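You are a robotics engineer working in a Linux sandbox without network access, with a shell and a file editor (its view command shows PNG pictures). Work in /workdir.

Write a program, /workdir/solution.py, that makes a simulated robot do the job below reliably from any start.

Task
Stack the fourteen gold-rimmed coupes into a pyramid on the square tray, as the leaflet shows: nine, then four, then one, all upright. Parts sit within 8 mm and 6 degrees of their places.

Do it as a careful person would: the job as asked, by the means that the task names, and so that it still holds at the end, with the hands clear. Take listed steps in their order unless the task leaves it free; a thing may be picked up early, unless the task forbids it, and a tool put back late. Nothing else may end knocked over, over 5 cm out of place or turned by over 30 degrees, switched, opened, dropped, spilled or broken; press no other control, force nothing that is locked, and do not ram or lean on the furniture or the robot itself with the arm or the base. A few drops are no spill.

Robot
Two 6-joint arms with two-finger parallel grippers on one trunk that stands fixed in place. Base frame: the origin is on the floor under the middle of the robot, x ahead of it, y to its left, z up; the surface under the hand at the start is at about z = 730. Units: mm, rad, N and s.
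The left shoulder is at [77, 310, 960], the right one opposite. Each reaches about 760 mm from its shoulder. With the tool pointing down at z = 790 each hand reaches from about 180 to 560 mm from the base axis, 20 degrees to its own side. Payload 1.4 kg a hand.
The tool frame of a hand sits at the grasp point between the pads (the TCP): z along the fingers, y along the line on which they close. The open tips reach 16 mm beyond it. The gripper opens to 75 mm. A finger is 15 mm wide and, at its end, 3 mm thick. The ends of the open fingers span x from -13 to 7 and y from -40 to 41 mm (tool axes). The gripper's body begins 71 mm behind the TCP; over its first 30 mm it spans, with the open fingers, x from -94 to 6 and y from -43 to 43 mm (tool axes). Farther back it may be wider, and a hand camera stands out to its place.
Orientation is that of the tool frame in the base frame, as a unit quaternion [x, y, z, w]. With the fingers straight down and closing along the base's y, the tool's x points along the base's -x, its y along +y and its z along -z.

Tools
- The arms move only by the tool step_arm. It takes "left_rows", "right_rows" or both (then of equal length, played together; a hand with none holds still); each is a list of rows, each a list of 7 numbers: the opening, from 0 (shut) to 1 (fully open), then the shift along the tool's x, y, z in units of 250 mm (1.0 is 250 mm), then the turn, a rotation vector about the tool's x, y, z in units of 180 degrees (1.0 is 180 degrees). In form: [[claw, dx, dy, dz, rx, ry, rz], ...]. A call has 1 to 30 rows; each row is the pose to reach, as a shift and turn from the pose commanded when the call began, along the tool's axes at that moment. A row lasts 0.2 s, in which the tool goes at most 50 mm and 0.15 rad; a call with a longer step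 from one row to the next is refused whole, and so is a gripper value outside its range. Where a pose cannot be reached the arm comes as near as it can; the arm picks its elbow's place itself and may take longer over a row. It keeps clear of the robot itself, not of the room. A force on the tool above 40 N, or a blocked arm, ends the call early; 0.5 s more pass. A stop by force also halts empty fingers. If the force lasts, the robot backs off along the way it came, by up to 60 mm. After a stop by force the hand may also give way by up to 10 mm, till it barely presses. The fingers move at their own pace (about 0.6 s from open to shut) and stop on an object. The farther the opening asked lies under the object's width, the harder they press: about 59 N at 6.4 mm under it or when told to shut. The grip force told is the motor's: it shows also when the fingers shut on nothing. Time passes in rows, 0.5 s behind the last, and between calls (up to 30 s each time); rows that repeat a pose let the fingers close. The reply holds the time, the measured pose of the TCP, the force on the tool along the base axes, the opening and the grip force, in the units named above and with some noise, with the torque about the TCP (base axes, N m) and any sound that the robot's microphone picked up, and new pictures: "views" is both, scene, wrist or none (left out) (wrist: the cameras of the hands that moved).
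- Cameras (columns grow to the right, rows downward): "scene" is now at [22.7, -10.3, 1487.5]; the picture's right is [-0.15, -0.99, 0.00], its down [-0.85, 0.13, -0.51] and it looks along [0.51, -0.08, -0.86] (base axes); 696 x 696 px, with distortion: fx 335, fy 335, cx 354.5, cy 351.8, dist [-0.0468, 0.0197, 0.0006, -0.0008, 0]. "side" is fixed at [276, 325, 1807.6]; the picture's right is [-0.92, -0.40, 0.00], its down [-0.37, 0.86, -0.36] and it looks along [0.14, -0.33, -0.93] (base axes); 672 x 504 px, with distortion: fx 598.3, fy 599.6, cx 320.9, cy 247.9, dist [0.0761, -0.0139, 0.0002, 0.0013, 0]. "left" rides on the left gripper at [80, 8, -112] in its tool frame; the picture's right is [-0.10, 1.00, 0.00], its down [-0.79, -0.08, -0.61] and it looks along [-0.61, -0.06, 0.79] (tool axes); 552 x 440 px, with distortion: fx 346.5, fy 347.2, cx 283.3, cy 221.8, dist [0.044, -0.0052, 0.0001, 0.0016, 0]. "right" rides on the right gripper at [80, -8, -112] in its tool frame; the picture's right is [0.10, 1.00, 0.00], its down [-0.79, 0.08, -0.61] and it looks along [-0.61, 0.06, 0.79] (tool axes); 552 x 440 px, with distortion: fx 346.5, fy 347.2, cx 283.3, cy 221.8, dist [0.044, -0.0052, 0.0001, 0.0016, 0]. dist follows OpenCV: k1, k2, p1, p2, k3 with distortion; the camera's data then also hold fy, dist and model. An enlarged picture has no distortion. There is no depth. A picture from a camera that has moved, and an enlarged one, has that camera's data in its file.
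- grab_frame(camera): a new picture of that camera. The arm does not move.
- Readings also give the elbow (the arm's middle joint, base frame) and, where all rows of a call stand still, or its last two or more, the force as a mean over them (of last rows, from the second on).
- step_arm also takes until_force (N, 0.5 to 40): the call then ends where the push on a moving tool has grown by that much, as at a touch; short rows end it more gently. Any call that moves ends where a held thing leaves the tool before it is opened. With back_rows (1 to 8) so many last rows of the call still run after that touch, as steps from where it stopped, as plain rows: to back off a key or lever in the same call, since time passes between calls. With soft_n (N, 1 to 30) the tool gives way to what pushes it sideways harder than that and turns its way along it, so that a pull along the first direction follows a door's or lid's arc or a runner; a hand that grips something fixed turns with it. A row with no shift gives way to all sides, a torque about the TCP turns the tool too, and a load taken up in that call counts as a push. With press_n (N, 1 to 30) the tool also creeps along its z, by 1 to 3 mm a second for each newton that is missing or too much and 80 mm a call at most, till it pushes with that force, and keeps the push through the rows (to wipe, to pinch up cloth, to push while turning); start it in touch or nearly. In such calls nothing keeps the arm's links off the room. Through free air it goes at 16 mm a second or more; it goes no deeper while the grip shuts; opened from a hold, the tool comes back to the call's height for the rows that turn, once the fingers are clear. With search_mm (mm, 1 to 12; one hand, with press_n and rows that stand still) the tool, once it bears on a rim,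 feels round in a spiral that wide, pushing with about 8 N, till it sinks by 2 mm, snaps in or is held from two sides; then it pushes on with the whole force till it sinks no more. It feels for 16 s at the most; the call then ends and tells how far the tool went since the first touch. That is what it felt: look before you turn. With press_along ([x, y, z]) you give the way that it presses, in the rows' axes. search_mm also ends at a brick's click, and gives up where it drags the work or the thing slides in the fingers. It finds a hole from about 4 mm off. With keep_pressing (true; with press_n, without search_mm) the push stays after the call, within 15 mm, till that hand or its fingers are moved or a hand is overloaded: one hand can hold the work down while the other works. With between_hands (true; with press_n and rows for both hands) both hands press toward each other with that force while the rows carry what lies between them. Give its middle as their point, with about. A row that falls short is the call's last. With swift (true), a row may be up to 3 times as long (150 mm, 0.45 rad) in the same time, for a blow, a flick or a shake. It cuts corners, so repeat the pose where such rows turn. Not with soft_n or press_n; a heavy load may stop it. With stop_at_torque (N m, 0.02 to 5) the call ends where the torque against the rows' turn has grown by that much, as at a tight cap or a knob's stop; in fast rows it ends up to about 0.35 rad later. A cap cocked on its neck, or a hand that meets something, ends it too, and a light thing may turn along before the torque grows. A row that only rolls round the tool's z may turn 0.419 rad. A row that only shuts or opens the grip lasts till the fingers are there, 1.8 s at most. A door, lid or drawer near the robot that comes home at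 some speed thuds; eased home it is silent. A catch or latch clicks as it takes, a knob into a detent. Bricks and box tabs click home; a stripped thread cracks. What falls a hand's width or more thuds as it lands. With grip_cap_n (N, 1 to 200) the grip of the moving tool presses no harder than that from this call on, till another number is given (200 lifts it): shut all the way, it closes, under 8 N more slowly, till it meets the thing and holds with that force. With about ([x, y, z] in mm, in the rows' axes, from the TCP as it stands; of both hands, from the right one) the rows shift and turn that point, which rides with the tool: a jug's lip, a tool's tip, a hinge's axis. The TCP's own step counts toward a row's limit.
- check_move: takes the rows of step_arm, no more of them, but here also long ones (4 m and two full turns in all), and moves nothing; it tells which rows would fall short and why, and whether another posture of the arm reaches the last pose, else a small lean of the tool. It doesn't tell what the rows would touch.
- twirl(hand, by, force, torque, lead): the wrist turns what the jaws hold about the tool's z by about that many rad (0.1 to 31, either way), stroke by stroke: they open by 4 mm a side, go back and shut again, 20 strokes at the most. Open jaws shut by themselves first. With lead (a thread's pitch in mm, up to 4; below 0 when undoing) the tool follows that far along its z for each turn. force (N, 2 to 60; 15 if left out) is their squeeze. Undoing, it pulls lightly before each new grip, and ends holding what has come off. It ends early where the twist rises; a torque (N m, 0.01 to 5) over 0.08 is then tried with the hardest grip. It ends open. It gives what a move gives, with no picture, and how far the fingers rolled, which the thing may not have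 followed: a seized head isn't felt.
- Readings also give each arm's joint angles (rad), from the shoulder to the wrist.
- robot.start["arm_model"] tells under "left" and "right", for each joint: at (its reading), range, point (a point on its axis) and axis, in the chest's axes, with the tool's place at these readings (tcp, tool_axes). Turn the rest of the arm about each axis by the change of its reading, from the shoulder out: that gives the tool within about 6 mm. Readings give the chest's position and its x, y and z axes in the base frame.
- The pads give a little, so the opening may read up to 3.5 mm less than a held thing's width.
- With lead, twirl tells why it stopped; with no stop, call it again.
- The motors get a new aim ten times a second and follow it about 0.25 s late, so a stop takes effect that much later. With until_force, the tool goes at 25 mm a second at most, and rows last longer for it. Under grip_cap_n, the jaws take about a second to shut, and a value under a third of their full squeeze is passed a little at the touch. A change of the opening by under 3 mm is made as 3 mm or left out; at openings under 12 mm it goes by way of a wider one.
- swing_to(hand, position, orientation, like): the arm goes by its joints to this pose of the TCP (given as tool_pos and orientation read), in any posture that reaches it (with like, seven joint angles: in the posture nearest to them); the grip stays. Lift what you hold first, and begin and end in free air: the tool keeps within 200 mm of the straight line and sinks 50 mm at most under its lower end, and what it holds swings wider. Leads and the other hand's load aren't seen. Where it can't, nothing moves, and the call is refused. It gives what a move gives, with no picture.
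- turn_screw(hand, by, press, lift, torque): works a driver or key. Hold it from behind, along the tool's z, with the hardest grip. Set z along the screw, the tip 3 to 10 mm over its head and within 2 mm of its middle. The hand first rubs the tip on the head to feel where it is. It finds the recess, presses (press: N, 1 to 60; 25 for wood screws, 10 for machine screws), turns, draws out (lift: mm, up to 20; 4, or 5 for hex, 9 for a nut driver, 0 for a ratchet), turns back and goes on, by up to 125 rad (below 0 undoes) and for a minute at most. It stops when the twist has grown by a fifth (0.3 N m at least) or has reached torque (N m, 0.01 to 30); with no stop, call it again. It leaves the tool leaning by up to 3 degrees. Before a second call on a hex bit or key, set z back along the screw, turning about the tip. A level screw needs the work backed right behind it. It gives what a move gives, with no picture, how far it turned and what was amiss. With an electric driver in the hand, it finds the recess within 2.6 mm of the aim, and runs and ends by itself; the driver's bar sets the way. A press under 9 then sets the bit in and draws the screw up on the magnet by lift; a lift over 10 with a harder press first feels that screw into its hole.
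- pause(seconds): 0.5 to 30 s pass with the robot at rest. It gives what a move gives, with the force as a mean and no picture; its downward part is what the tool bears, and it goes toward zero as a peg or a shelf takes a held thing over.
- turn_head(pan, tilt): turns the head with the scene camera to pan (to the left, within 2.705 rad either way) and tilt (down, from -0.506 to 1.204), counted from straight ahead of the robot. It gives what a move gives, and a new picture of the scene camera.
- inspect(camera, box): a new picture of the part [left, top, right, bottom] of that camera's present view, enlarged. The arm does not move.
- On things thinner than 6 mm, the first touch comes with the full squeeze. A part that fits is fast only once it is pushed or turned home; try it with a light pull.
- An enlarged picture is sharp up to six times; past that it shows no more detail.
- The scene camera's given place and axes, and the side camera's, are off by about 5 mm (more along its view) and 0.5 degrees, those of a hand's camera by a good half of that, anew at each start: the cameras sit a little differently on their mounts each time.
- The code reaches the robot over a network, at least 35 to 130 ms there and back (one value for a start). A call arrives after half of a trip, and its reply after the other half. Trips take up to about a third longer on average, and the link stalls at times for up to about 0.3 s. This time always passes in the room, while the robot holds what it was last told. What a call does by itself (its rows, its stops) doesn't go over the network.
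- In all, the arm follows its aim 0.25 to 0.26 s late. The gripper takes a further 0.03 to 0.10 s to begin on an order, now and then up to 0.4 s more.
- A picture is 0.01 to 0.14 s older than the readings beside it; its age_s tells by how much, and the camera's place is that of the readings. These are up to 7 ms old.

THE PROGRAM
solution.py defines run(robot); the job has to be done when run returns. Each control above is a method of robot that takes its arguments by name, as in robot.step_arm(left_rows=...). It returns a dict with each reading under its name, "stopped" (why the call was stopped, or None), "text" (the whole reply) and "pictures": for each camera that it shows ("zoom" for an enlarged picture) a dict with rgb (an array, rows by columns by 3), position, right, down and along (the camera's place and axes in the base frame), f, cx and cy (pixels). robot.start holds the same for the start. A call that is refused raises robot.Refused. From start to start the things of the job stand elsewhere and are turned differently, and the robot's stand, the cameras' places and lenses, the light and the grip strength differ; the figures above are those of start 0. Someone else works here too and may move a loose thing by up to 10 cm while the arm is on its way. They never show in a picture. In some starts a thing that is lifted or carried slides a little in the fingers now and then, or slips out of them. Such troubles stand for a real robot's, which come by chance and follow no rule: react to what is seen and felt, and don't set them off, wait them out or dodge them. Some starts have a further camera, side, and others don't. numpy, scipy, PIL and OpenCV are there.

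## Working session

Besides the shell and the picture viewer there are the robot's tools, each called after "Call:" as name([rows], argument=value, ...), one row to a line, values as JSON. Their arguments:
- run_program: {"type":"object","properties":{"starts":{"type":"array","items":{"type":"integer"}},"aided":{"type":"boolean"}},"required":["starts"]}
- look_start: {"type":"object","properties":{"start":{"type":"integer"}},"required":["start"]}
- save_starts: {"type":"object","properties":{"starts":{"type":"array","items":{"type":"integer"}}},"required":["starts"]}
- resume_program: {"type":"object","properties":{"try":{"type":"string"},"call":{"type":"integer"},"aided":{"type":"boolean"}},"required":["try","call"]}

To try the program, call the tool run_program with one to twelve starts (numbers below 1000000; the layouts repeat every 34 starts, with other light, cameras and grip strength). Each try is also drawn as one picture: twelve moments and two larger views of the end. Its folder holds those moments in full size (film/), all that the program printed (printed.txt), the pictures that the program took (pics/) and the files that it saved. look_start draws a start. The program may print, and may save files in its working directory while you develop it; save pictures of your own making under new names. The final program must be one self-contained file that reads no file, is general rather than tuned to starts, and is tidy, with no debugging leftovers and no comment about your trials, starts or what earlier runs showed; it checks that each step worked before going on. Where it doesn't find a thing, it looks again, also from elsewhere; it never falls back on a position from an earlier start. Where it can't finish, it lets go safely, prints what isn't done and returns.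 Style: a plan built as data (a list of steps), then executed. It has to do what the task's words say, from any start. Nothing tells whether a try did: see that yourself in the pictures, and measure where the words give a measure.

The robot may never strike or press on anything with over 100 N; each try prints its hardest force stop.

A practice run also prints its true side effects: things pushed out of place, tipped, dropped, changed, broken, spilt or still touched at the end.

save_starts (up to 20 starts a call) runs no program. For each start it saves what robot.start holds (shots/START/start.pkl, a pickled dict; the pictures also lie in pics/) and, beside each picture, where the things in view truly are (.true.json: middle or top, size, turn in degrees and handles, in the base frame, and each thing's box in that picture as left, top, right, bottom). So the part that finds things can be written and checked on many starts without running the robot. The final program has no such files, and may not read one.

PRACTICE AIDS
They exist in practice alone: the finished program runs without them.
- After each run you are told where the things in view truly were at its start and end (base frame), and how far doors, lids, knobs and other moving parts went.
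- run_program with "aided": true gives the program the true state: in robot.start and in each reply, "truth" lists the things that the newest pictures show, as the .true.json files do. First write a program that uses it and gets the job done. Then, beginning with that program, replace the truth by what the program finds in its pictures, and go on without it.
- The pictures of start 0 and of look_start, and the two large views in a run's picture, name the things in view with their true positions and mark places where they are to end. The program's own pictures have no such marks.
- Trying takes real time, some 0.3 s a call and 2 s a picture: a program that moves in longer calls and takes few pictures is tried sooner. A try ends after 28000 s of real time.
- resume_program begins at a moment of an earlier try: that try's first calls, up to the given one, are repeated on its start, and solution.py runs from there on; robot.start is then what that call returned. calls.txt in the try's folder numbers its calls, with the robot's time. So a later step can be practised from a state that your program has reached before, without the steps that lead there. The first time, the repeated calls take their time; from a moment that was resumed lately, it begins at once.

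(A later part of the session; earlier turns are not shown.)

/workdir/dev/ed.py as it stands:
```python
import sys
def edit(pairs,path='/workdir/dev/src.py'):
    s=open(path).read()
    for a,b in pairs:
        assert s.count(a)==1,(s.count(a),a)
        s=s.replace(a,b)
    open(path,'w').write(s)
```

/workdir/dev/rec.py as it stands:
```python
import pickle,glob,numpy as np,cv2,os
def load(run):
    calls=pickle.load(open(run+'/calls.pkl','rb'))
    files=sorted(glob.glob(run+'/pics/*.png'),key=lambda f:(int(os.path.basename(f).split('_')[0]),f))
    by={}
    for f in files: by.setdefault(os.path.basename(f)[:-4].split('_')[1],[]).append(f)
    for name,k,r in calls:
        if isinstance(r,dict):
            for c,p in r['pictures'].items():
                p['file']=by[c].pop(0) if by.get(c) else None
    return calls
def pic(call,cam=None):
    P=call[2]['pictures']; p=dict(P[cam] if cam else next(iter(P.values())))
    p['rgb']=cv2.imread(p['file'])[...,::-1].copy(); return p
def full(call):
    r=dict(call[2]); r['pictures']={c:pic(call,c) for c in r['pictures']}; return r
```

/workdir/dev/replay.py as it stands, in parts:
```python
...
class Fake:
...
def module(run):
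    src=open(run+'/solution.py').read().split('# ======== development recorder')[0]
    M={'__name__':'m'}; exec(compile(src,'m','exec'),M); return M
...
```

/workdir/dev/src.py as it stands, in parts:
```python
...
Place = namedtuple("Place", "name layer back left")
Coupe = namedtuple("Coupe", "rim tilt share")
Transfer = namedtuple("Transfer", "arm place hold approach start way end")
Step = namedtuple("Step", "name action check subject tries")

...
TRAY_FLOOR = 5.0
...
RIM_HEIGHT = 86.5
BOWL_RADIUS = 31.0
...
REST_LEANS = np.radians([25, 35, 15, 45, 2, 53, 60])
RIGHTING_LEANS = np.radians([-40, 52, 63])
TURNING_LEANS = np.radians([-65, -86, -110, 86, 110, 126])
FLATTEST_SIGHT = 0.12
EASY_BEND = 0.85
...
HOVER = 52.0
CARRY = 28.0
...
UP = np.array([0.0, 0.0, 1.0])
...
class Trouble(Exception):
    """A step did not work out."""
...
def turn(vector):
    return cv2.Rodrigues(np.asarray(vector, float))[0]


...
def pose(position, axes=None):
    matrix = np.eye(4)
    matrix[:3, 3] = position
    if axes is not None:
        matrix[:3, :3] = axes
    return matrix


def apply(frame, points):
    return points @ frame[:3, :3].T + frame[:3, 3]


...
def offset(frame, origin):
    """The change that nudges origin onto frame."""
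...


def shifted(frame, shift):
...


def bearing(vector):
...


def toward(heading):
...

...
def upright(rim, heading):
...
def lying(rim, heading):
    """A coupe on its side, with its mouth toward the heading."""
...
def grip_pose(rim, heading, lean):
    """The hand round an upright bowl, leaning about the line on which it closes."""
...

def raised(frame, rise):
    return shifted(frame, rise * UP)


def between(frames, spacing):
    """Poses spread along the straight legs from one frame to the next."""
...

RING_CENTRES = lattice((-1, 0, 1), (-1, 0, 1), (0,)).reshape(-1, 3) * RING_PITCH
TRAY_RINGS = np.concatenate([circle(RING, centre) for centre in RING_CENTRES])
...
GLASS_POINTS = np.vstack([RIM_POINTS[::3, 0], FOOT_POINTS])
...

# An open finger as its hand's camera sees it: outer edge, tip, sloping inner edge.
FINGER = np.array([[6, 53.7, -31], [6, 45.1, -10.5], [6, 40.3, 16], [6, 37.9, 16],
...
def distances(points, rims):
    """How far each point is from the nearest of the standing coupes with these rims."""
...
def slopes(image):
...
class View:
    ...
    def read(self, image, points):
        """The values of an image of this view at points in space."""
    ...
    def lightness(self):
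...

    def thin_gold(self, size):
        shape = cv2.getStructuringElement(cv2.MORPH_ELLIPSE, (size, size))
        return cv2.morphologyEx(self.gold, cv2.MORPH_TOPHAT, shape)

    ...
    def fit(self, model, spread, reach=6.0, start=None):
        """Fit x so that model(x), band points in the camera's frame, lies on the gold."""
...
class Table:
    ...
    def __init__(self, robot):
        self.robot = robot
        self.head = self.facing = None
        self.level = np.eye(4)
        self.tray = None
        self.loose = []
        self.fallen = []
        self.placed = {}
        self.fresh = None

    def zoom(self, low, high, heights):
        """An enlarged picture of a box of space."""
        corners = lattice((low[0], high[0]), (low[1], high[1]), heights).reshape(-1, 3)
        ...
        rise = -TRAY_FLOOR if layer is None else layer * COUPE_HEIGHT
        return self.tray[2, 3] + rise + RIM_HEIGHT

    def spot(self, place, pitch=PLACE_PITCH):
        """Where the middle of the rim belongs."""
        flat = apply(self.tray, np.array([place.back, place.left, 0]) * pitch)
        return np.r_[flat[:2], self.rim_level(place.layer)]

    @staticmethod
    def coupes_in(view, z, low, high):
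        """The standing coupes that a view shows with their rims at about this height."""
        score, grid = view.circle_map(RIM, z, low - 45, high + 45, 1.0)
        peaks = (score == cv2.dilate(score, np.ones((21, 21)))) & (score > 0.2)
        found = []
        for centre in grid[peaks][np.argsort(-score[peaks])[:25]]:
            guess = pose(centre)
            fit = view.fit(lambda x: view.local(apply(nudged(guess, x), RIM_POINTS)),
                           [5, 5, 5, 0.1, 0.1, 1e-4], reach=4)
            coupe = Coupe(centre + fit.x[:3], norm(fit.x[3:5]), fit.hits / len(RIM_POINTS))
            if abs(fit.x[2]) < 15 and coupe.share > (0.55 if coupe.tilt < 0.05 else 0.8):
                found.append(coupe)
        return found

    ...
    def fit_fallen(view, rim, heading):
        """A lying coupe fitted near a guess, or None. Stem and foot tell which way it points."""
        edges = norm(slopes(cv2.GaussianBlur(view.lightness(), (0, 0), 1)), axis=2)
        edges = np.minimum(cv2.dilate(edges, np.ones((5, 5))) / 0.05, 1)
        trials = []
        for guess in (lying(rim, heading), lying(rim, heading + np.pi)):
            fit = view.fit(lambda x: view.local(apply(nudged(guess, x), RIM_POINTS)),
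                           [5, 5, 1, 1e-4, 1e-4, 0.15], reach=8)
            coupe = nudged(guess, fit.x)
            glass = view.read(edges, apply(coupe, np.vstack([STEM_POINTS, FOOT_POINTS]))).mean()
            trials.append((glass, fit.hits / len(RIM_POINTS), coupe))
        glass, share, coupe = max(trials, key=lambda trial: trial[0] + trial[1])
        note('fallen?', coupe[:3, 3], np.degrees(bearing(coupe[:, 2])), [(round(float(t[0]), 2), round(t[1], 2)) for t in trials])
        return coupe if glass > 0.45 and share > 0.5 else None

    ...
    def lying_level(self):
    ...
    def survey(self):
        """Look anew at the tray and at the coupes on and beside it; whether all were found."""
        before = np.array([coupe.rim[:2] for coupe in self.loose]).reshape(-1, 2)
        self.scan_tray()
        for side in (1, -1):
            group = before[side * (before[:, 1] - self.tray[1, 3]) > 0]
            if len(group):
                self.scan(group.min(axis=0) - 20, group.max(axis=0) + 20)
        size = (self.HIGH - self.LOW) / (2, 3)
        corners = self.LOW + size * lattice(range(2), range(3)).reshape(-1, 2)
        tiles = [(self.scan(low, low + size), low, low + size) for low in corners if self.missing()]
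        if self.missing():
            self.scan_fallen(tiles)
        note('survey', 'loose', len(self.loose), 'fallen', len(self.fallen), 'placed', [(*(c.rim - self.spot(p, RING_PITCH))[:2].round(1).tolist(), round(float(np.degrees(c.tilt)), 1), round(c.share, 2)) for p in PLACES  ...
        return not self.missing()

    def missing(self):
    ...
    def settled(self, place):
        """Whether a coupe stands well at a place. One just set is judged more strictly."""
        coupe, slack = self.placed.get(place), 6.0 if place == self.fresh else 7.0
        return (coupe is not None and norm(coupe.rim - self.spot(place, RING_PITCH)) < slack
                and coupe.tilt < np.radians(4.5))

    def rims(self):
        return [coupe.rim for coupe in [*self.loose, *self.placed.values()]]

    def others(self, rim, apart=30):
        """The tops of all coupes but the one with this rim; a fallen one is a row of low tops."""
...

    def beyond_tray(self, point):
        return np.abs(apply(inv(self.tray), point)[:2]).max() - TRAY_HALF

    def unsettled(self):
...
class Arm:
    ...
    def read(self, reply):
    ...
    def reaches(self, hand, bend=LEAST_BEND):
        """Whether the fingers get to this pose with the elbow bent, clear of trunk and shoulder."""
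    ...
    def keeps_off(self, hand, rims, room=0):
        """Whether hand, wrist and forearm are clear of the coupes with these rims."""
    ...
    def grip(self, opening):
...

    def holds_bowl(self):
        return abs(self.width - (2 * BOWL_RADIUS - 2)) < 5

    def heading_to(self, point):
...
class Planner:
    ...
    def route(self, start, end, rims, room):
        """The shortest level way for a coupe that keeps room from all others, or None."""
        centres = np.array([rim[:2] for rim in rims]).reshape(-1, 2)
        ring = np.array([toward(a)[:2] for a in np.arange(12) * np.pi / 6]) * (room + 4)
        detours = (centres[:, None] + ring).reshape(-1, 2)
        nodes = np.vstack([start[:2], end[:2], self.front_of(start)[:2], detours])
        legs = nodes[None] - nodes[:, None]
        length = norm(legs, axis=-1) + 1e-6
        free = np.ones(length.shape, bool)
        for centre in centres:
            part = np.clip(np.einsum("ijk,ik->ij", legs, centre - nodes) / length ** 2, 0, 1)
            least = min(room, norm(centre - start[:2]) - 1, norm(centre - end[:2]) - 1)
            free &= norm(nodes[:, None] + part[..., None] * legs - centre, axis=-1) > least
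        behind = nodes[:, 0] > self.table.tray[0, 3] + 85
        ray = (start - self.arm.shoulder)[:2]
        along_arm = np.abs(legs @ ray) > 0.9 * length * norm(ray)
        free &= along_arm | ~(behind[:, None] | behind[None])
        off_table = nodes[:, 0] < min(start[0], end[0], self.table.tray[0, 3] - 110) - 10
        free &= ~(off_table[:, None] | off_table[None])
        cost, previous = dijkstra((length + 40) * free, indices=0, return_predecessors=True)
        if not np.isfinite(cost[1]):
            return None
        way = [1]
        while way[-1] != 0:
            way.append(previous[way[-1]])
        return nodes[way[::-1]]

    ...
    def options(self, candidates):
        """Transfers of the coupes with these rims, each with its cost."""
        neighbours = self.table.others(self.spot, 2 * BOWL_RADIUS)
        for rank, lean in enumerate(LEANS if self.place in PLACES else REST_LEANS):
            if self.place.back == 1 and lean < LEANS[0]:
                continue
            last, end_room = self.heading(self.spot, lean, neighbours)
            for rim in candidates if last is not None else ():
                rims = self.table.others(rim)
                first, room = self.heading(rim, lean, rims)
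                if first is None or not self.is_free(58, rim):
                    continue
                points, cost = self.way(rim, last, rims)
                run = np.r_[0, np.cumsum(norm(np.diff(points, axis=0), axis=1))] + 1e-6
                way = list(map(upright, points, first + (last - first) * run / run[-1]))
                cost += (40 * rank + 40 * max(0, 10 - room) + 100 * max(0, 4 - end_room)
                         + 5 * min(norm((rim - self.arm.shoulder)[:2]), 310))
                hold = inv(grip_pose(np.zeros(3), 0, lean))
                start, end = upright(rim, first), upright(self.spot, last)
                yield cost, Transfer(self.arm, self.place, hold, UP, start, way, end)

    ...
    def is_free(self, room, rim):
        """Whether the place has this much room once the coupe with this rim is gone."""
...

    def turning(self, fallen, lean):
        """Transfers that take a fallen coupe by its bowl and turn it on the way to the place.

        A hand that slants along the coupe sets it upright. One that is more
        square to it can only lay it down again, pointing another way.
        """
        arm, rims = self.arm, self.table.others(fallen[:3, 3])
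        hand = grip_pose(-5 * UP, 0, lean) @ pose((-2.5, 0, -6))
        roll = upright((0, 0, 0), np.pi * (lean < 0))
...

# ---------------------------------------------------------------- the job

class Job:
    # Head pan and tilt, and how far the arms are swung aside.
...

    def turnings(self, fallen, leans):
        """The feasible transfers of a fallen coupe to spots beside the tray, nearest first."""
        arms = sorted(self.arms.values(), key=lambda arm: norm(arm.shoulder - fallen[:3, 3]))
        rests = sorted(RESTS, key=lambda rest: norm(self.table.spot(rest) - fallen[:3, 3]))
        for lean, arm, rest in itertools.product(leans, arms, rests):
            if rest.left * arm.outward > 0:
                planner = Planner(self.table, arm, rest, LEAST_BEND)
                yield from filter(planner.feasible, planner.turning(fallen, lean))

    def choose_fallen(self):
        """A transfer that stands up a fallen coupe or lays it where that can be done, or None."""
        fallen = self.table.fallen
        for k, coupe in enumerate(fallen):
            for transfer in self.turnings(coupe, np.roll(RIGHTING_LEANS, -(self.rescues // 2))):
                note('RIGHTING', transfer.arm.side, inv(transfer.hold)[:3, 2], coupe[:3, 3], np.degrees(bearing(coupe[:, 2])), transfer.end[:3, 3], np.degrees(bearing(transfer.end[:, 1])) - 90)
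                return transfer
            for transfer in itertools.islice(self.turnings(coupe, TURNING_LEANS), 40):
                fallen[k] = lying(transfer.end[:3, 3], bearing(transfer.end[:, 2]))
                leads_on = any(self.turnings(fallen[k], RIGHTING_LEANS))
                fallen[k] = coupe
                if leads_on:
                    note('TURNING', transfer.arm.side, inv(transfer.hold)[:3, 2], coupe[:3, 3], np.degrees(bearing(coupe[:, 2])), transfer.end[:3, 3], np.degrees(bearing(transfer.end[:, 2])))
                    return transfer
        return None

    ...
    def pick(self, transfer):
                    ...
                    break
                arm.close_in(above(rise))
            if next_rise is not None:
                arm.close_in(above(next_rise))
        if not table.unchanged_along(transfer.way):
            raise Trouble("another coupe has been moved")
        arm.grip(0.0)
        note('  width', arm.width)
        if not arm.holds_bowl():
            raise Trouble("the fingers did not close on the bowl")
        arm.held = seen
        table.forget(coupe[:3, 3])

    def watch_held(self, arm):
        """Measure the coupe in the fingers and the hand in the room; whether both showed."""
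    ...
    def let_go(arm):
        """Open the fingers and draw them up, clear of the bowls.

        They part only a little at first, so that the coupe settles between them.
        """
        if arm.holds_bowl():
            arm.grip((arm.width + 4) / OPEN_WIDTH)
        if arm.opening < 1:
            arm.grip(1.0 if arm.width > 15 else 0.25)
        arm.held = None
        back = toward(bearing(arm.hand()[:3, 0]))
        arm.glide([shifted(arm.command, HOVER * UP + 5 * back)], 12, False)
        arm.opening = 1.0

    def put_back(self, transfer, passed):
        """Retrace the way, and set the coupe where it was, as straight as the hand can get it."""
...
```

View /workdir/dev/o.png

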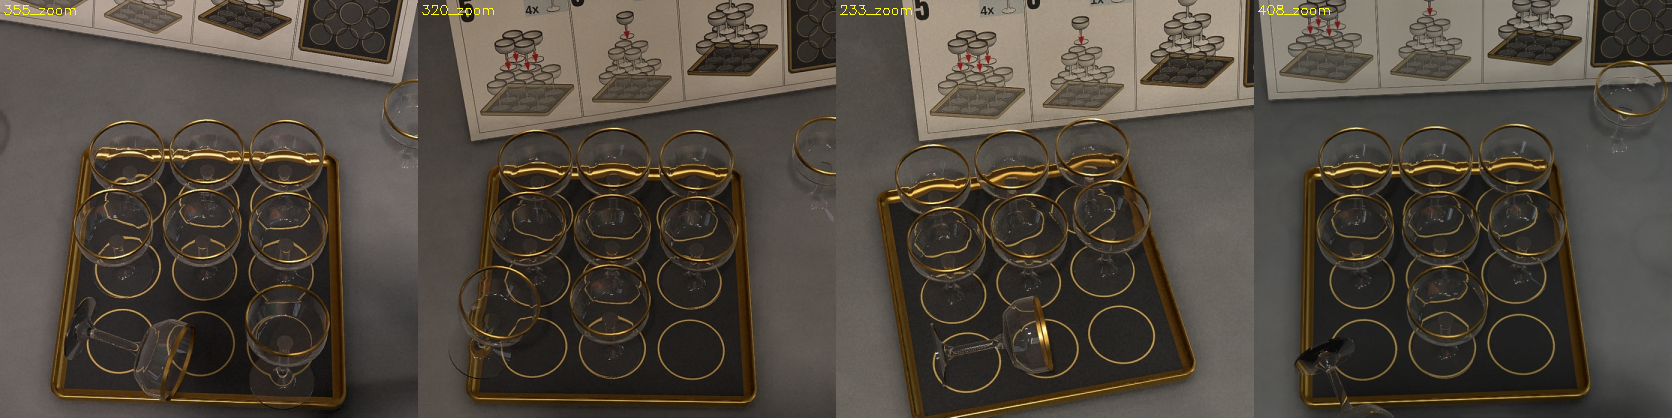

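```bash
cd /workdir && grep "TEXT step" runs/032_start2/log.txt | sed -n '1p;3p' | cut -c1-420; awk -F'[][ ]' '$2>=366 && $2<=381' runs/032_start2/log.txt | grep -v "TEXT\|fallen?" | cut -c1-190 | tail -12; echo == 4; awk -F'[][ ]' '$2>=280 && $2<=285' runs/032_start4/log.txt | cut -c1-330; echo == 10; awk -F'[][ ]' '$2>=362 && $2<=420' runs/032_start10/log.txt | grep "fallen?" | cut -c1-150 | head; echo == 7;  awk -F'[][ ]' '$2>=196 && $2<=240' runs/032_start7/log.txt | grep "fallen?" | cut -c1-150 | head -6; echo == 2; grep "fallen?" runs/032_start2/log.txt | cut -c1-150 | head -6
```

```text
[233 378s] TEXT step_arm ["right hand out of reach, approached as far as the arm can: row 10 (row 10: the arm would meet the robot's body; short by 4.0 mm and 0.052 rad)"]
[380 550s] TEXT step_arm ["right hand out of reach, approached as far as the arm can: row 2 (row 2: the arm would meet the robot's body; short by 4.0 mm and 0.035 rad)"]
[376 543s]    locate 1 124 0.6 [ 0.39 -0.47  0.61] [-0.11 -0.3  -0.08]
[376 543s]   lower 4.5 [4.77 0.7  9.41] [-0.06 -1.52  0.08] held [-7.83 -0.78 -6.36] lag [-3.55  5.58 -0.54]
[377 545s]    held 0.0 [-2.12  3.36 -0.02] [ 2.69 -2.83 -1.71] 0.23
[377 545s] NORIM 0.0
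[377 545s]    locate 1 117 0.58 [ 0.61 -0.36  0.06] [-0.12 -0.09 -0.17]
[377 545s] BORNE 831.7
[377 545s]   lower 4.5 [5.29 0.7  0.  ] [ 0.17 -1.73 -0.17] held [-7.83 -0.78 -6.36] lag [-0.02  9.83  4.02]
[378 548s]    held 0.53 [-15.27   2.28  10.25] [-1.51  1.61  0.96] 0.13
[378 548s] SLID 0.53 [-7.83 -0.78 -6.36] [-23.09   1.5    3.89] [-1.51  1.61  0.96]
[378 548s]    locate 1 177 0.63 [-0.63  0.64 -0.77] [-0.13 -0.04  0.14]
[378 548s]   lower 4.5 [16.34  3.83 -3.02] [2.2  2.64 0.39] held [-23.09   1.5    3.89] lag [-1.97  9.26 -4.54]
[379 549s] TROUBLE deliver the right arm stopped: it fell short 61.8
== 4
[280 486s] survey loose 6 fallen 0 placed [(2.6, 1.0, 0.3, 0.93), (-1.0, 0.8, 0.4, 0.89), (0.5, -2.0, 0.1, 0.92), (-0.6, 1.3, 0.3, 1.0), (0.9, 3.1, 0.3, 0.86), (-2.1, -2.2, 0.1, 0.89), (-1.4, 1.9, 0.2, 1.0), (-2.8, 19.7, 16.5, 0.96)]
[280 486s] TROUBLE set a coupe: front row, left let go on purpose
[281 486s] TEXT check_move ['every row is in reach']
[281 486s] CHOSE front row, left left [405.63  48.27 824.57] [ 30.   -45.05 -52.84] 14.33 3.2 [[406.0, 48.0, 848.0], [404.0, 35.0, 848.0]] 0.85
[282 492s]    locate 1 445 0.79 [-0.42 -1.14 -0.16] [ 0.22  0.03 -0.29]
[282 492s]    rim 0.97 [-0.78 -1.32 -3.94] [-10.93  10.38   6.26]
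[282 492s]   pick 52.0 [1.82 0.96 2.7 ] [-0.31 -0.14  0.35] [-1.84 -0.02  3.81]
[283 494s]    locate 1 371 0.69 [ 0.19  0.2  -0.06] [ 0.02 -0.02  0.01]
[283 494s]    rim 0.15 [-0.22 -1.58 -2.1 ] [-2.72  0.99  1.6 ]
[284 495s]    locate 1 372 0.7 [-0.02 -0.07 -0.01] [ 0.02  0.01 -0.03]
[284 495s]    rim 0.17 [ 0.88  0.01 -1.85] [-2.8   0.85  1.64]
== 10
[371 638s] fallen? [292.36  -6.05 757.06] -161.68 [(0.33, 0.32), (0.91, 0.35)]
[372 638s] fallen? [ 741.52 -343.16  756.96] -18.59 [(0.5, 0.1), (0.78, 0.24)]
[385 649s] fallen? [292.55  -2.73 757.04] -161.33 [(0.35, 0.33), (0.9, 0.33)]
[386 649s] fallen? [ 744.65 -303.37  757.05] 12.03 [(0.8, 0.24), (0.49, 0.24)]
[397 656s] fallen? [294.86  -9.14 757.09] -161.31 [(0.35, 0.47), (0.98, 0.43)]
[408 663s] fallen? [296.66  -6.28 757.12] -161.64 [(0.34, 0.39), (0.96, 0.39)]
[409 663s] fallen? [ 743.09 -304.41  757.12] 12.75 [(0.81, 0.25), (0.46, 0.22)]
[410 663s] fallen? [ 744.12 -343.89  757.09] -11.17 [(0.5, 0.17), (0.75, 0.25)]
== 7
[205 359s] fallen? [437.81 -66.92 758.16] -85.19 [(0.73, 0.14), (1.0, 0.44)]
[206 359s] fallen? [ 718.62 -246.96  758.22] 179.59 [(0.67, 0.24), (0.41, 0.22)]
[207 359s] fallen? [ 777.09 -338.21  758.1 ] 16.6 [(0.79, 0.22), (0.49, 0.24)]
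[220 370s] fallen? [433.89 -63.16 758.24] -83.19 [(0.71, 0.24), (1.0, 0.61)]
[233 393s] fallen? [437.13 -66.82 758.21] -84.94 [(0.7, 0.17), (1.0, 0.42)]
[234 393s] fallen? [ 776.64 -338.26  758.29] 15.95 [(0.81, 0.24), (0.49, 0.28)]
== 2
[180 319s] fallen? [ 603.68 -194.54  762.2 ] -173.44 [(0.45, 0.32), (0.76, 0.26)]
[193 329s] fallen? [702.53 124.88 762.  ] 76.08 [(0.56, 0.1), (0.3, 0.15)]
[194 329s] fallen? [ 654.44 -212.    762.04] -37.21 [(0.57, 0.19), (0.69, 0.24)]
[205 335s] fallen? [ 819.31 -225.32  762.1 ] 124.65 [(0.55, 0.29), (0.45, 0.15)]
[206 335s] fallen? [ 661.49 -210.21  762.02] -27.92 [(0.6, 0.24), (0.83, 0.25)]
[207 335s] fallen? [711.46 123.29 762.17] 44.77 [(0.65, 0.15), (0.34, 0.11)]
```

```bash
cd /workdir && python3 - <<'EOF'
import sys; sys.path.insert(0,'dev')
from ed import edit
edit([
('''Coupe = namedtuple("Coupe", "rim tilt share")
''','''Coupe = namedtuple("Coupe", "rim tilt share")
Grip = namedtuple("Grip", "roll hand rights")
'''),
('''RIGHTING_LEANS = np.radians([-40, 52, 63])
TURNING_LEANS = np.radians([-65, -86, -110, 86, 110, 126])
''',''),
('''def raised(frame, rise):''','''def bowl_grip(lean, rights):
    """The hand round the bowl of a lying coupe, in the frame of that coupe once it is rolled."""
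    hand = grip_pose(-5 * UP, 0, lean) @ pose((-2.5, 0, -6))
    return Grip(upright((0, 0, 0), np.pi * (lean < 0)), hand, rights)


def foot_grip(side):
    """The hand pinching the upper edge of a lying coupe's foot by its faces."""
    axes = turn([0, np.pi / 2, 0]) @ turn(side * np.pi / 2 * UP) @ turn([0, -0.35, 0])
    return Grip(np.eye(4), pose((-11, 0, 1 - RIM_HEIGHT), axes) @ pose(-16 * UP), False)


def raised(frame, rise):'''),
('''# An open finger as its hand's camera''','''# A hand that slants along a fallen coupe can set it upright. Others can only lay it elsewhere.
RIGHTING_GRIPS = [bowl_grip(lean, True) for lean in np.radians([-40, 52, 63])]
TURNING_GRIPS = [*(bowl_grip(lean, False) for lean in np.radians([-65, -86, -110, 86, 110, 126])),
                 foot_grip(1), foot_grip(-1)]

# An open finger as its hand's camera'''),
('''RING_CENTRES = lattice''','''COMPASS = np.array([toward(heading) for heading in np.arange(12) * np.pi / 6])
RING_CENTRES = lattice'''),
('''        ring = np.array([toward(a)[:2] for a in np.arange(12) * np.pi / 6]) * (room + 4)
        detours = (centres[:, None] + ring).reshape(-1, 2)
''','''        detours = (centres[:, None] + COMPASS[:, :2] * (room + 4)).reshape(-1, 2)
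'''),
# tilt as a vector
('Coupe(centre + fit.x[:3], norm(fit.x[3:5]), fit.hits','Coupe(centre + fit.x[:3], fit.x[3:], fit.hits'),
('(0.55 if coupe.tilt < 0.05 else 0.8)','(0.55 if norm(coupe.tilt) < 0.05 else 0.8)'),
('and coupe.tilt < np.radians(4.5))','and norm(coupe.tilt) < np.radians(4.5))'),
('''    def rims(self):''','''    def standing(self, rim, heading):
        """The pose of the coupe with this rim. It tilts if its foot is on the tray's edge."""
        for coupe in self.unsettled():
            if norm(coupe.rim - rim) < 1 and norm(coupe.tilt) > 0.1:
                return pose(rim, turn(coupe.tilt) @ turn(heading * UP))
        return upright(rim, heading)

    def rims(self):'''),
('''                start, end = upright(rim, first), upright(self.spot, last)
                yield cost, Transfer(self.arm, self.place, hold, UP, start, way, end)''',
'''                start, end = self.table.standing(rim, first), upright(self.spot, last)
                yield cost, Transfer(self.arm, self.place, hold, start[:3, 2], start, way, end)'''),
# keep off the spot of a loss
('''        self.fresh = None

    def zoom''','''        self.fresh = None
        self.lost = None

    def zoom'''),
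('''    def beyond_tray(self, point):''','''    def unseen(self):
        """Low tops that fence off the spot where a coupe was lost, until it is found again."""
        if self.lost is None or not self.missing():
            return []
        return list(np.r_[self.lost[:2], self.lying_level() + BOWL_RADIUS] + 45 * COMPASS[::2])

    def beyond_tray(self, point):'''),
('points, cost = self.way(rim, last, rims)','points, cost = self.way(rim, last, rims + self.table.unseen())'),
('''                    if arm.holds_bowl():
                        self.put_back(transfer, passed)
                    break
''','''                    if arm.holds():
                        self.put_back(transfer, passed)
                    break
            if not arm.holds():
                self.table.lost = arm.hand()[:3, 3]
'''),
# grips
('''    def holds_bowl(self):
        return abs(self.width - (2 * BOWL_RADIUS - 2)) < 5
''','''    def holds(self):
        """Whether the opening fits the part that was gripped: the bowl, or the thin foot."""
        if self.held is None:
            return False
        by_foot = abs(self.held[1, 3]) > BOWL_RADIUS
        return abs(self.width - (2 if by_foot else 2 * BOWL_RADIUS - 2)) < 5
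'''),
('''        if not arm.holds_bowl():
            raise Trouble("the fingers did not close on the bowl")
        arm.held = seen
''','''        arm.held = seen
        if not arm.holds():
            raise Trouble("the fingers did not close on the coupe")
'''),
('''        if not arm.holds_bowl():
            raise Trouble("the coupe has left''','''        if not arm.holds():
            raise Trouble("the coupe has left'''),
('''        if arm.holds_bowl():
            arm.grip(''','''        if arm.holds():
            arm.grip('''),
('''    def turnings(self, fallen, leans):''','''    def turnings(self, fallen, grips):'''),
('for lean, arm, rest in itertools.product(leans, arms, rests):','for grip, arm, rest in itertools.product(grips, arms, rests):'),
('planner.turning(fallen, lean))','planner.turning(fallen, grip))'),
('''        fallen = self.table.fallen
''','''        fallen, first = self.table.fallen, self.rescues // 2 % len(RIGHTING_GRIPS)
'''),
('np.roll(RIGHTING_LEANS, -(self.rescues // 2))','RIGHTING_GRIPS[first:] + RIGHTING_GRIPS[:first]'),
('self.turnings(coupe, TURNING_LEANS)','self.turnings(coupe, TURNING_GRIPS)'),
('self.turnings(fallen[k], RIGHTING_LEANS)','self.turnings(fallen[k], RIGHTING_GRIPS)'),
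# detection
('''    def thin_gold(self, size):''','''    def edges(self, size):
        """For each pixel, how clearly an edge such as that of glass shows beside it (0 to 1)."""
        steep = norm(slopes(cv2.GaussianBlur(self.lightness(), (0, 0), 1)), axis=2)
        return np.minimum(cv2.dilate(steep, np.ones((size, size))) / 0.05, 1)

    def thin_gold(self, size):'''),
('''    @staticmethod
    def fit_fallen(view, rim, heading):''','''    def resting(self, rim, heading):
        """The pose of a fallen coupe; bowl and foot each lie on the table or on the tray."""
        bowl, foot = (TRAY_FLOOR * (self.beyond_tray(rim - depth * toward(heading)) < 0)
                      for depth in (0, RIM_HEIGHT))
        slant = pose((0, 0, 0), turn([0, (foot - bowl) / RIM_HEIGHT, 0]))
        return lying(np.r_[rim[:2], self.lying_level() + bowl], heading) @ slant

    def fit_fallen(self, view, rim, heading):'''),
('''        edges = norm(slopes(cv2.GaussianBlur(view.lightness(), (0, 0), 1)), axis=2)
        edges = np.minimum(cv2.dilate(edges, np.ones((5, 5))) / 0.05, 1)
        trials = []
        for guess in (lying(rim, heading), lying(rim, heading + np.pi)):''','''        edges, trials = view.edges(5), []
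        for guess in (self.resting(rim, heading), self.resting(rim, heading + np.pi)):'''),
])
s=open('dev/src.py').read()
a=s.index('    def turning(self, fallen, lean):'); b=s.index('\n\n# ---------------------------------------------------------------- the job')
s=s[:a]+'''    def turning(self, fallen, grip):
        """Transfers that draw a fallen coupe off its neighbours and turn it on the way here."""
        arm, rims = self.arm, self.table.others(fallen[:3, 3])
        start = fallen @ grip.roll
        if grip.rights:
            approach, lift = np.r_[0.8 * fallen[:2, 2], 1], 55
            headings = arm.heading_to(self.spot) + np.radians(np.arange(-105, 106, 15))
            ends = [upright(self.spot, heading) for heading in headings]
        else:
            approach, lift = UP, CARRY
            ends = [self.table.resting(self.spot, bearing(way)) @ grip.roll for way in COMPASS]

        def room(coupe):
            return distances(apply(coupe, GLASS_POINTS), rims).min()

        def fits(coupe):
            hand = coupe @ grip.hand
            return arm.keeps_off(hand, rims, 4) and arm.reaches(hand, self.bend)

        if not (self.is_free(85, fallen[:3, 3]) and fits(start)
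                and fits(shifted(start, HOVER * approach))):
            return
        drawn = max((shifted(start, 30 * way + 7 * UP) for way in COMPASS), key=room)
        out = [raised(start, lift)] if room(start) > 6 else [drawn, raised(drawn, lift - 7)]
        for end in sorted(ends, key=lambda end: norm(offset(end, start)[3:])):
            way = [*out, raised(end, CARRY)]
            passed = between([end, *way[::-1]], 25)
            if (self.table.beyond_tray(apply(end, -RIM_HEIGHT * UP)) > 35
                    and all(room(coupe) > 2 and fits(coupe) for coupe in passed)):
                yield Transfer(arm, self.place, inv(grip.hand), approach, start, way, end)
'''+s[b:]
s=s.replace('np.degrees(c.tilt)','np.degrees(norm(c.tilt))')
open('dev/src.py','w').write(s)
EOF
grep -n "holds_bowl\|_LEANS\|\.tilt" dev/src.py | cut -c1-120; python3 -c "
import sys; sys.path.insert(0,'dev'); import src"
cat > dev/dumpf.py <<'EOF'
"""replay runs; dump every fit_fallen call with the table's state, and each state at choose_fallen"""
import sys,copy; sys.path.insert(0,'/workdir/dev')
from replay import *
for arg in sys.argv[1:]:
    run,last=arg.split(':'); M=module(run); R=Fake(load(run)[:int(last)]); out=[]; jobs=[]
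    oi=M['Job'].__init__
    def init(s,r): oi(s,r); jobs.append(s)
    M['Job'].__init__=init
    of=M['Table'].fit_fallen
    def ff(t,view,rim,heading):
        r=of(view,rim,heading); hk=max(k for k in range(R.k) if R.c[k][0]=='turn_head')
        out.append(dict(run=run,k=R.k,pic=R.c[R.k][2]['pictures']['zoom'],head=R.c[hk][2]['pictures']['scene'],truth=R.c[R.k][2].get('truth'),rim=rim,heading=heading,res=r,level=t.level,tray=t.tray,
            loose=[c.rim for c in t.loose],placed={tuple(p):c.rim for p,c in t.placed.items()},fallen=list(t.fallen),arms={n:(a.error.copy(),a.fingers) for n,a in jobs[0].arms.items()}))
        return r
    M['Table'].fit_fallen=ff
    try:
        with contextlib.redirect_stdout(io.StringIO()): M['run'](R)
    except Done as e: pass
    pickle.dump(out,open(run+'/fallen.pkl','wb')); print(run,R.k,len(R.c)-1,len(out),flush=True)
EOF
R=runs/032_start; (OMP_NUM_THREADS=1 python3 dev/dumpf.py ${R}0:300 ${R}2:260 ${R}3:800 ${R}4:250 ${R}6:480 ${R}8:420 > dev/a0.txt 2>&1 &); OMP_NUM_THREADS=1 timeout 560 python3 dev/dumpf.py ${R}7:260 ${R}9:480 ${R}10:420 ${R}11:470 ${R}5:500; cat dev/a0.txt
```

```text
43:REST_LEANS = np.radians([25, 35, 15, 45, 2, 53, 60])
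495:            if abs(fit.x[2]) < 15 and coupe.share > (0.55 if norm(coupe.tilt) < 0.05 else 0.8):
621:        note('survey', 'loose', len(self.loose), 'fallen', len(self.fallen), 'placed', [(*(c.rim - self.spot(p, RING
631:                and norm(coupe.tilt) < np.radians(4.5))
636:            if norm(coupe.rim - rim) < 1 and norm(coupe.tilt) > 0.1:
637:                return pose(rim, turn(coupe.tilt) @ turn(heading * UP))
1111:        for rank, lean in enumerate(LEANS if self.place in PLACES else REST_LEANS):
1413:            if (np.pi - tilt_of(hand) < max(REST_LEANS) and arm.reaches(raised(hand, 16))
runs/032_start7 260 259 8
runs/032_start9 481 479 6
runs/032_start10 422 419 12
runs/032_start11 472 469 5
runs/032_start5 500 499 6
runs/032_start0 300 299 6
runs/032_start2 260 259 8
runs/032_start3 802 799 36
runs/032_start4 252 249 2
runs/032_start6 482 479 4
```

```bash
cd /workdir; ls; ls dev; cmp solution.py dev/final_v7.py && echo same; wc -l solution.py dev/src.py; ls runs | tail -30
```

```text
dev
pics
runs
shots
solution.py
start0
__pycache__
a.png
a.txt
a0.txt
a1.txt
all.pkl
arc.py
arc2.py
b.png
b.txt
build.sh
build_drop.sh
build_inject.sh
chk.py
dumpf.py
ed.py
elb.py
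f1.py
final.py
final_v6.py
final_v7.py
geo0.py
h1.py
h2.py
h2_0.npy
h2_1.npy
h3.py
h4.py
h4_0.pkl
h4_1.pkl
h5.py
h6.py
h7.py
h8.py
hits.py
inject.py
inject2.py
kin0.py
lay.py
m0.png
m1.png
m2.png
mont.py
moved.py
o.png
o0.png
o1.png
plan_sim.py
plot.py
rec.py
regress.py
rel.py
rel2.py
replay.py
right_sim.py
score.py
show.py
sm.sh
src.py
src_v1.py
src_v2.py
src_v3.py
src_v5.py
src_v6.py
src_v7.py
summ.py
t.py
t1.py
t10.py
t11.py
t12.py
t13.py
t2.py
t3.py
t4.py
t5.py
t6.py
t7.py
t8.py
t9.py
tabs.py
tile.py
truth.py
unused.py
vis.py
wrap.py
xlib.py
zooms.py
same
  1463 solution.py
  1533 dev/src.py
  2996 total
026_start68
026_start69
027_start66
028_start66
029_start66
030_start66
031_start70
031_start71
031_start72
031_start73
031_start74
031_start75
031_start76
031_start77
031_start78
031_start79
031_start80
031_start81
032_start0
032_start1
032_start10
032_start11
032_start2
032_start3
032_start4
032_start5
032_start6
032_start7
032_start8
032_start9
```

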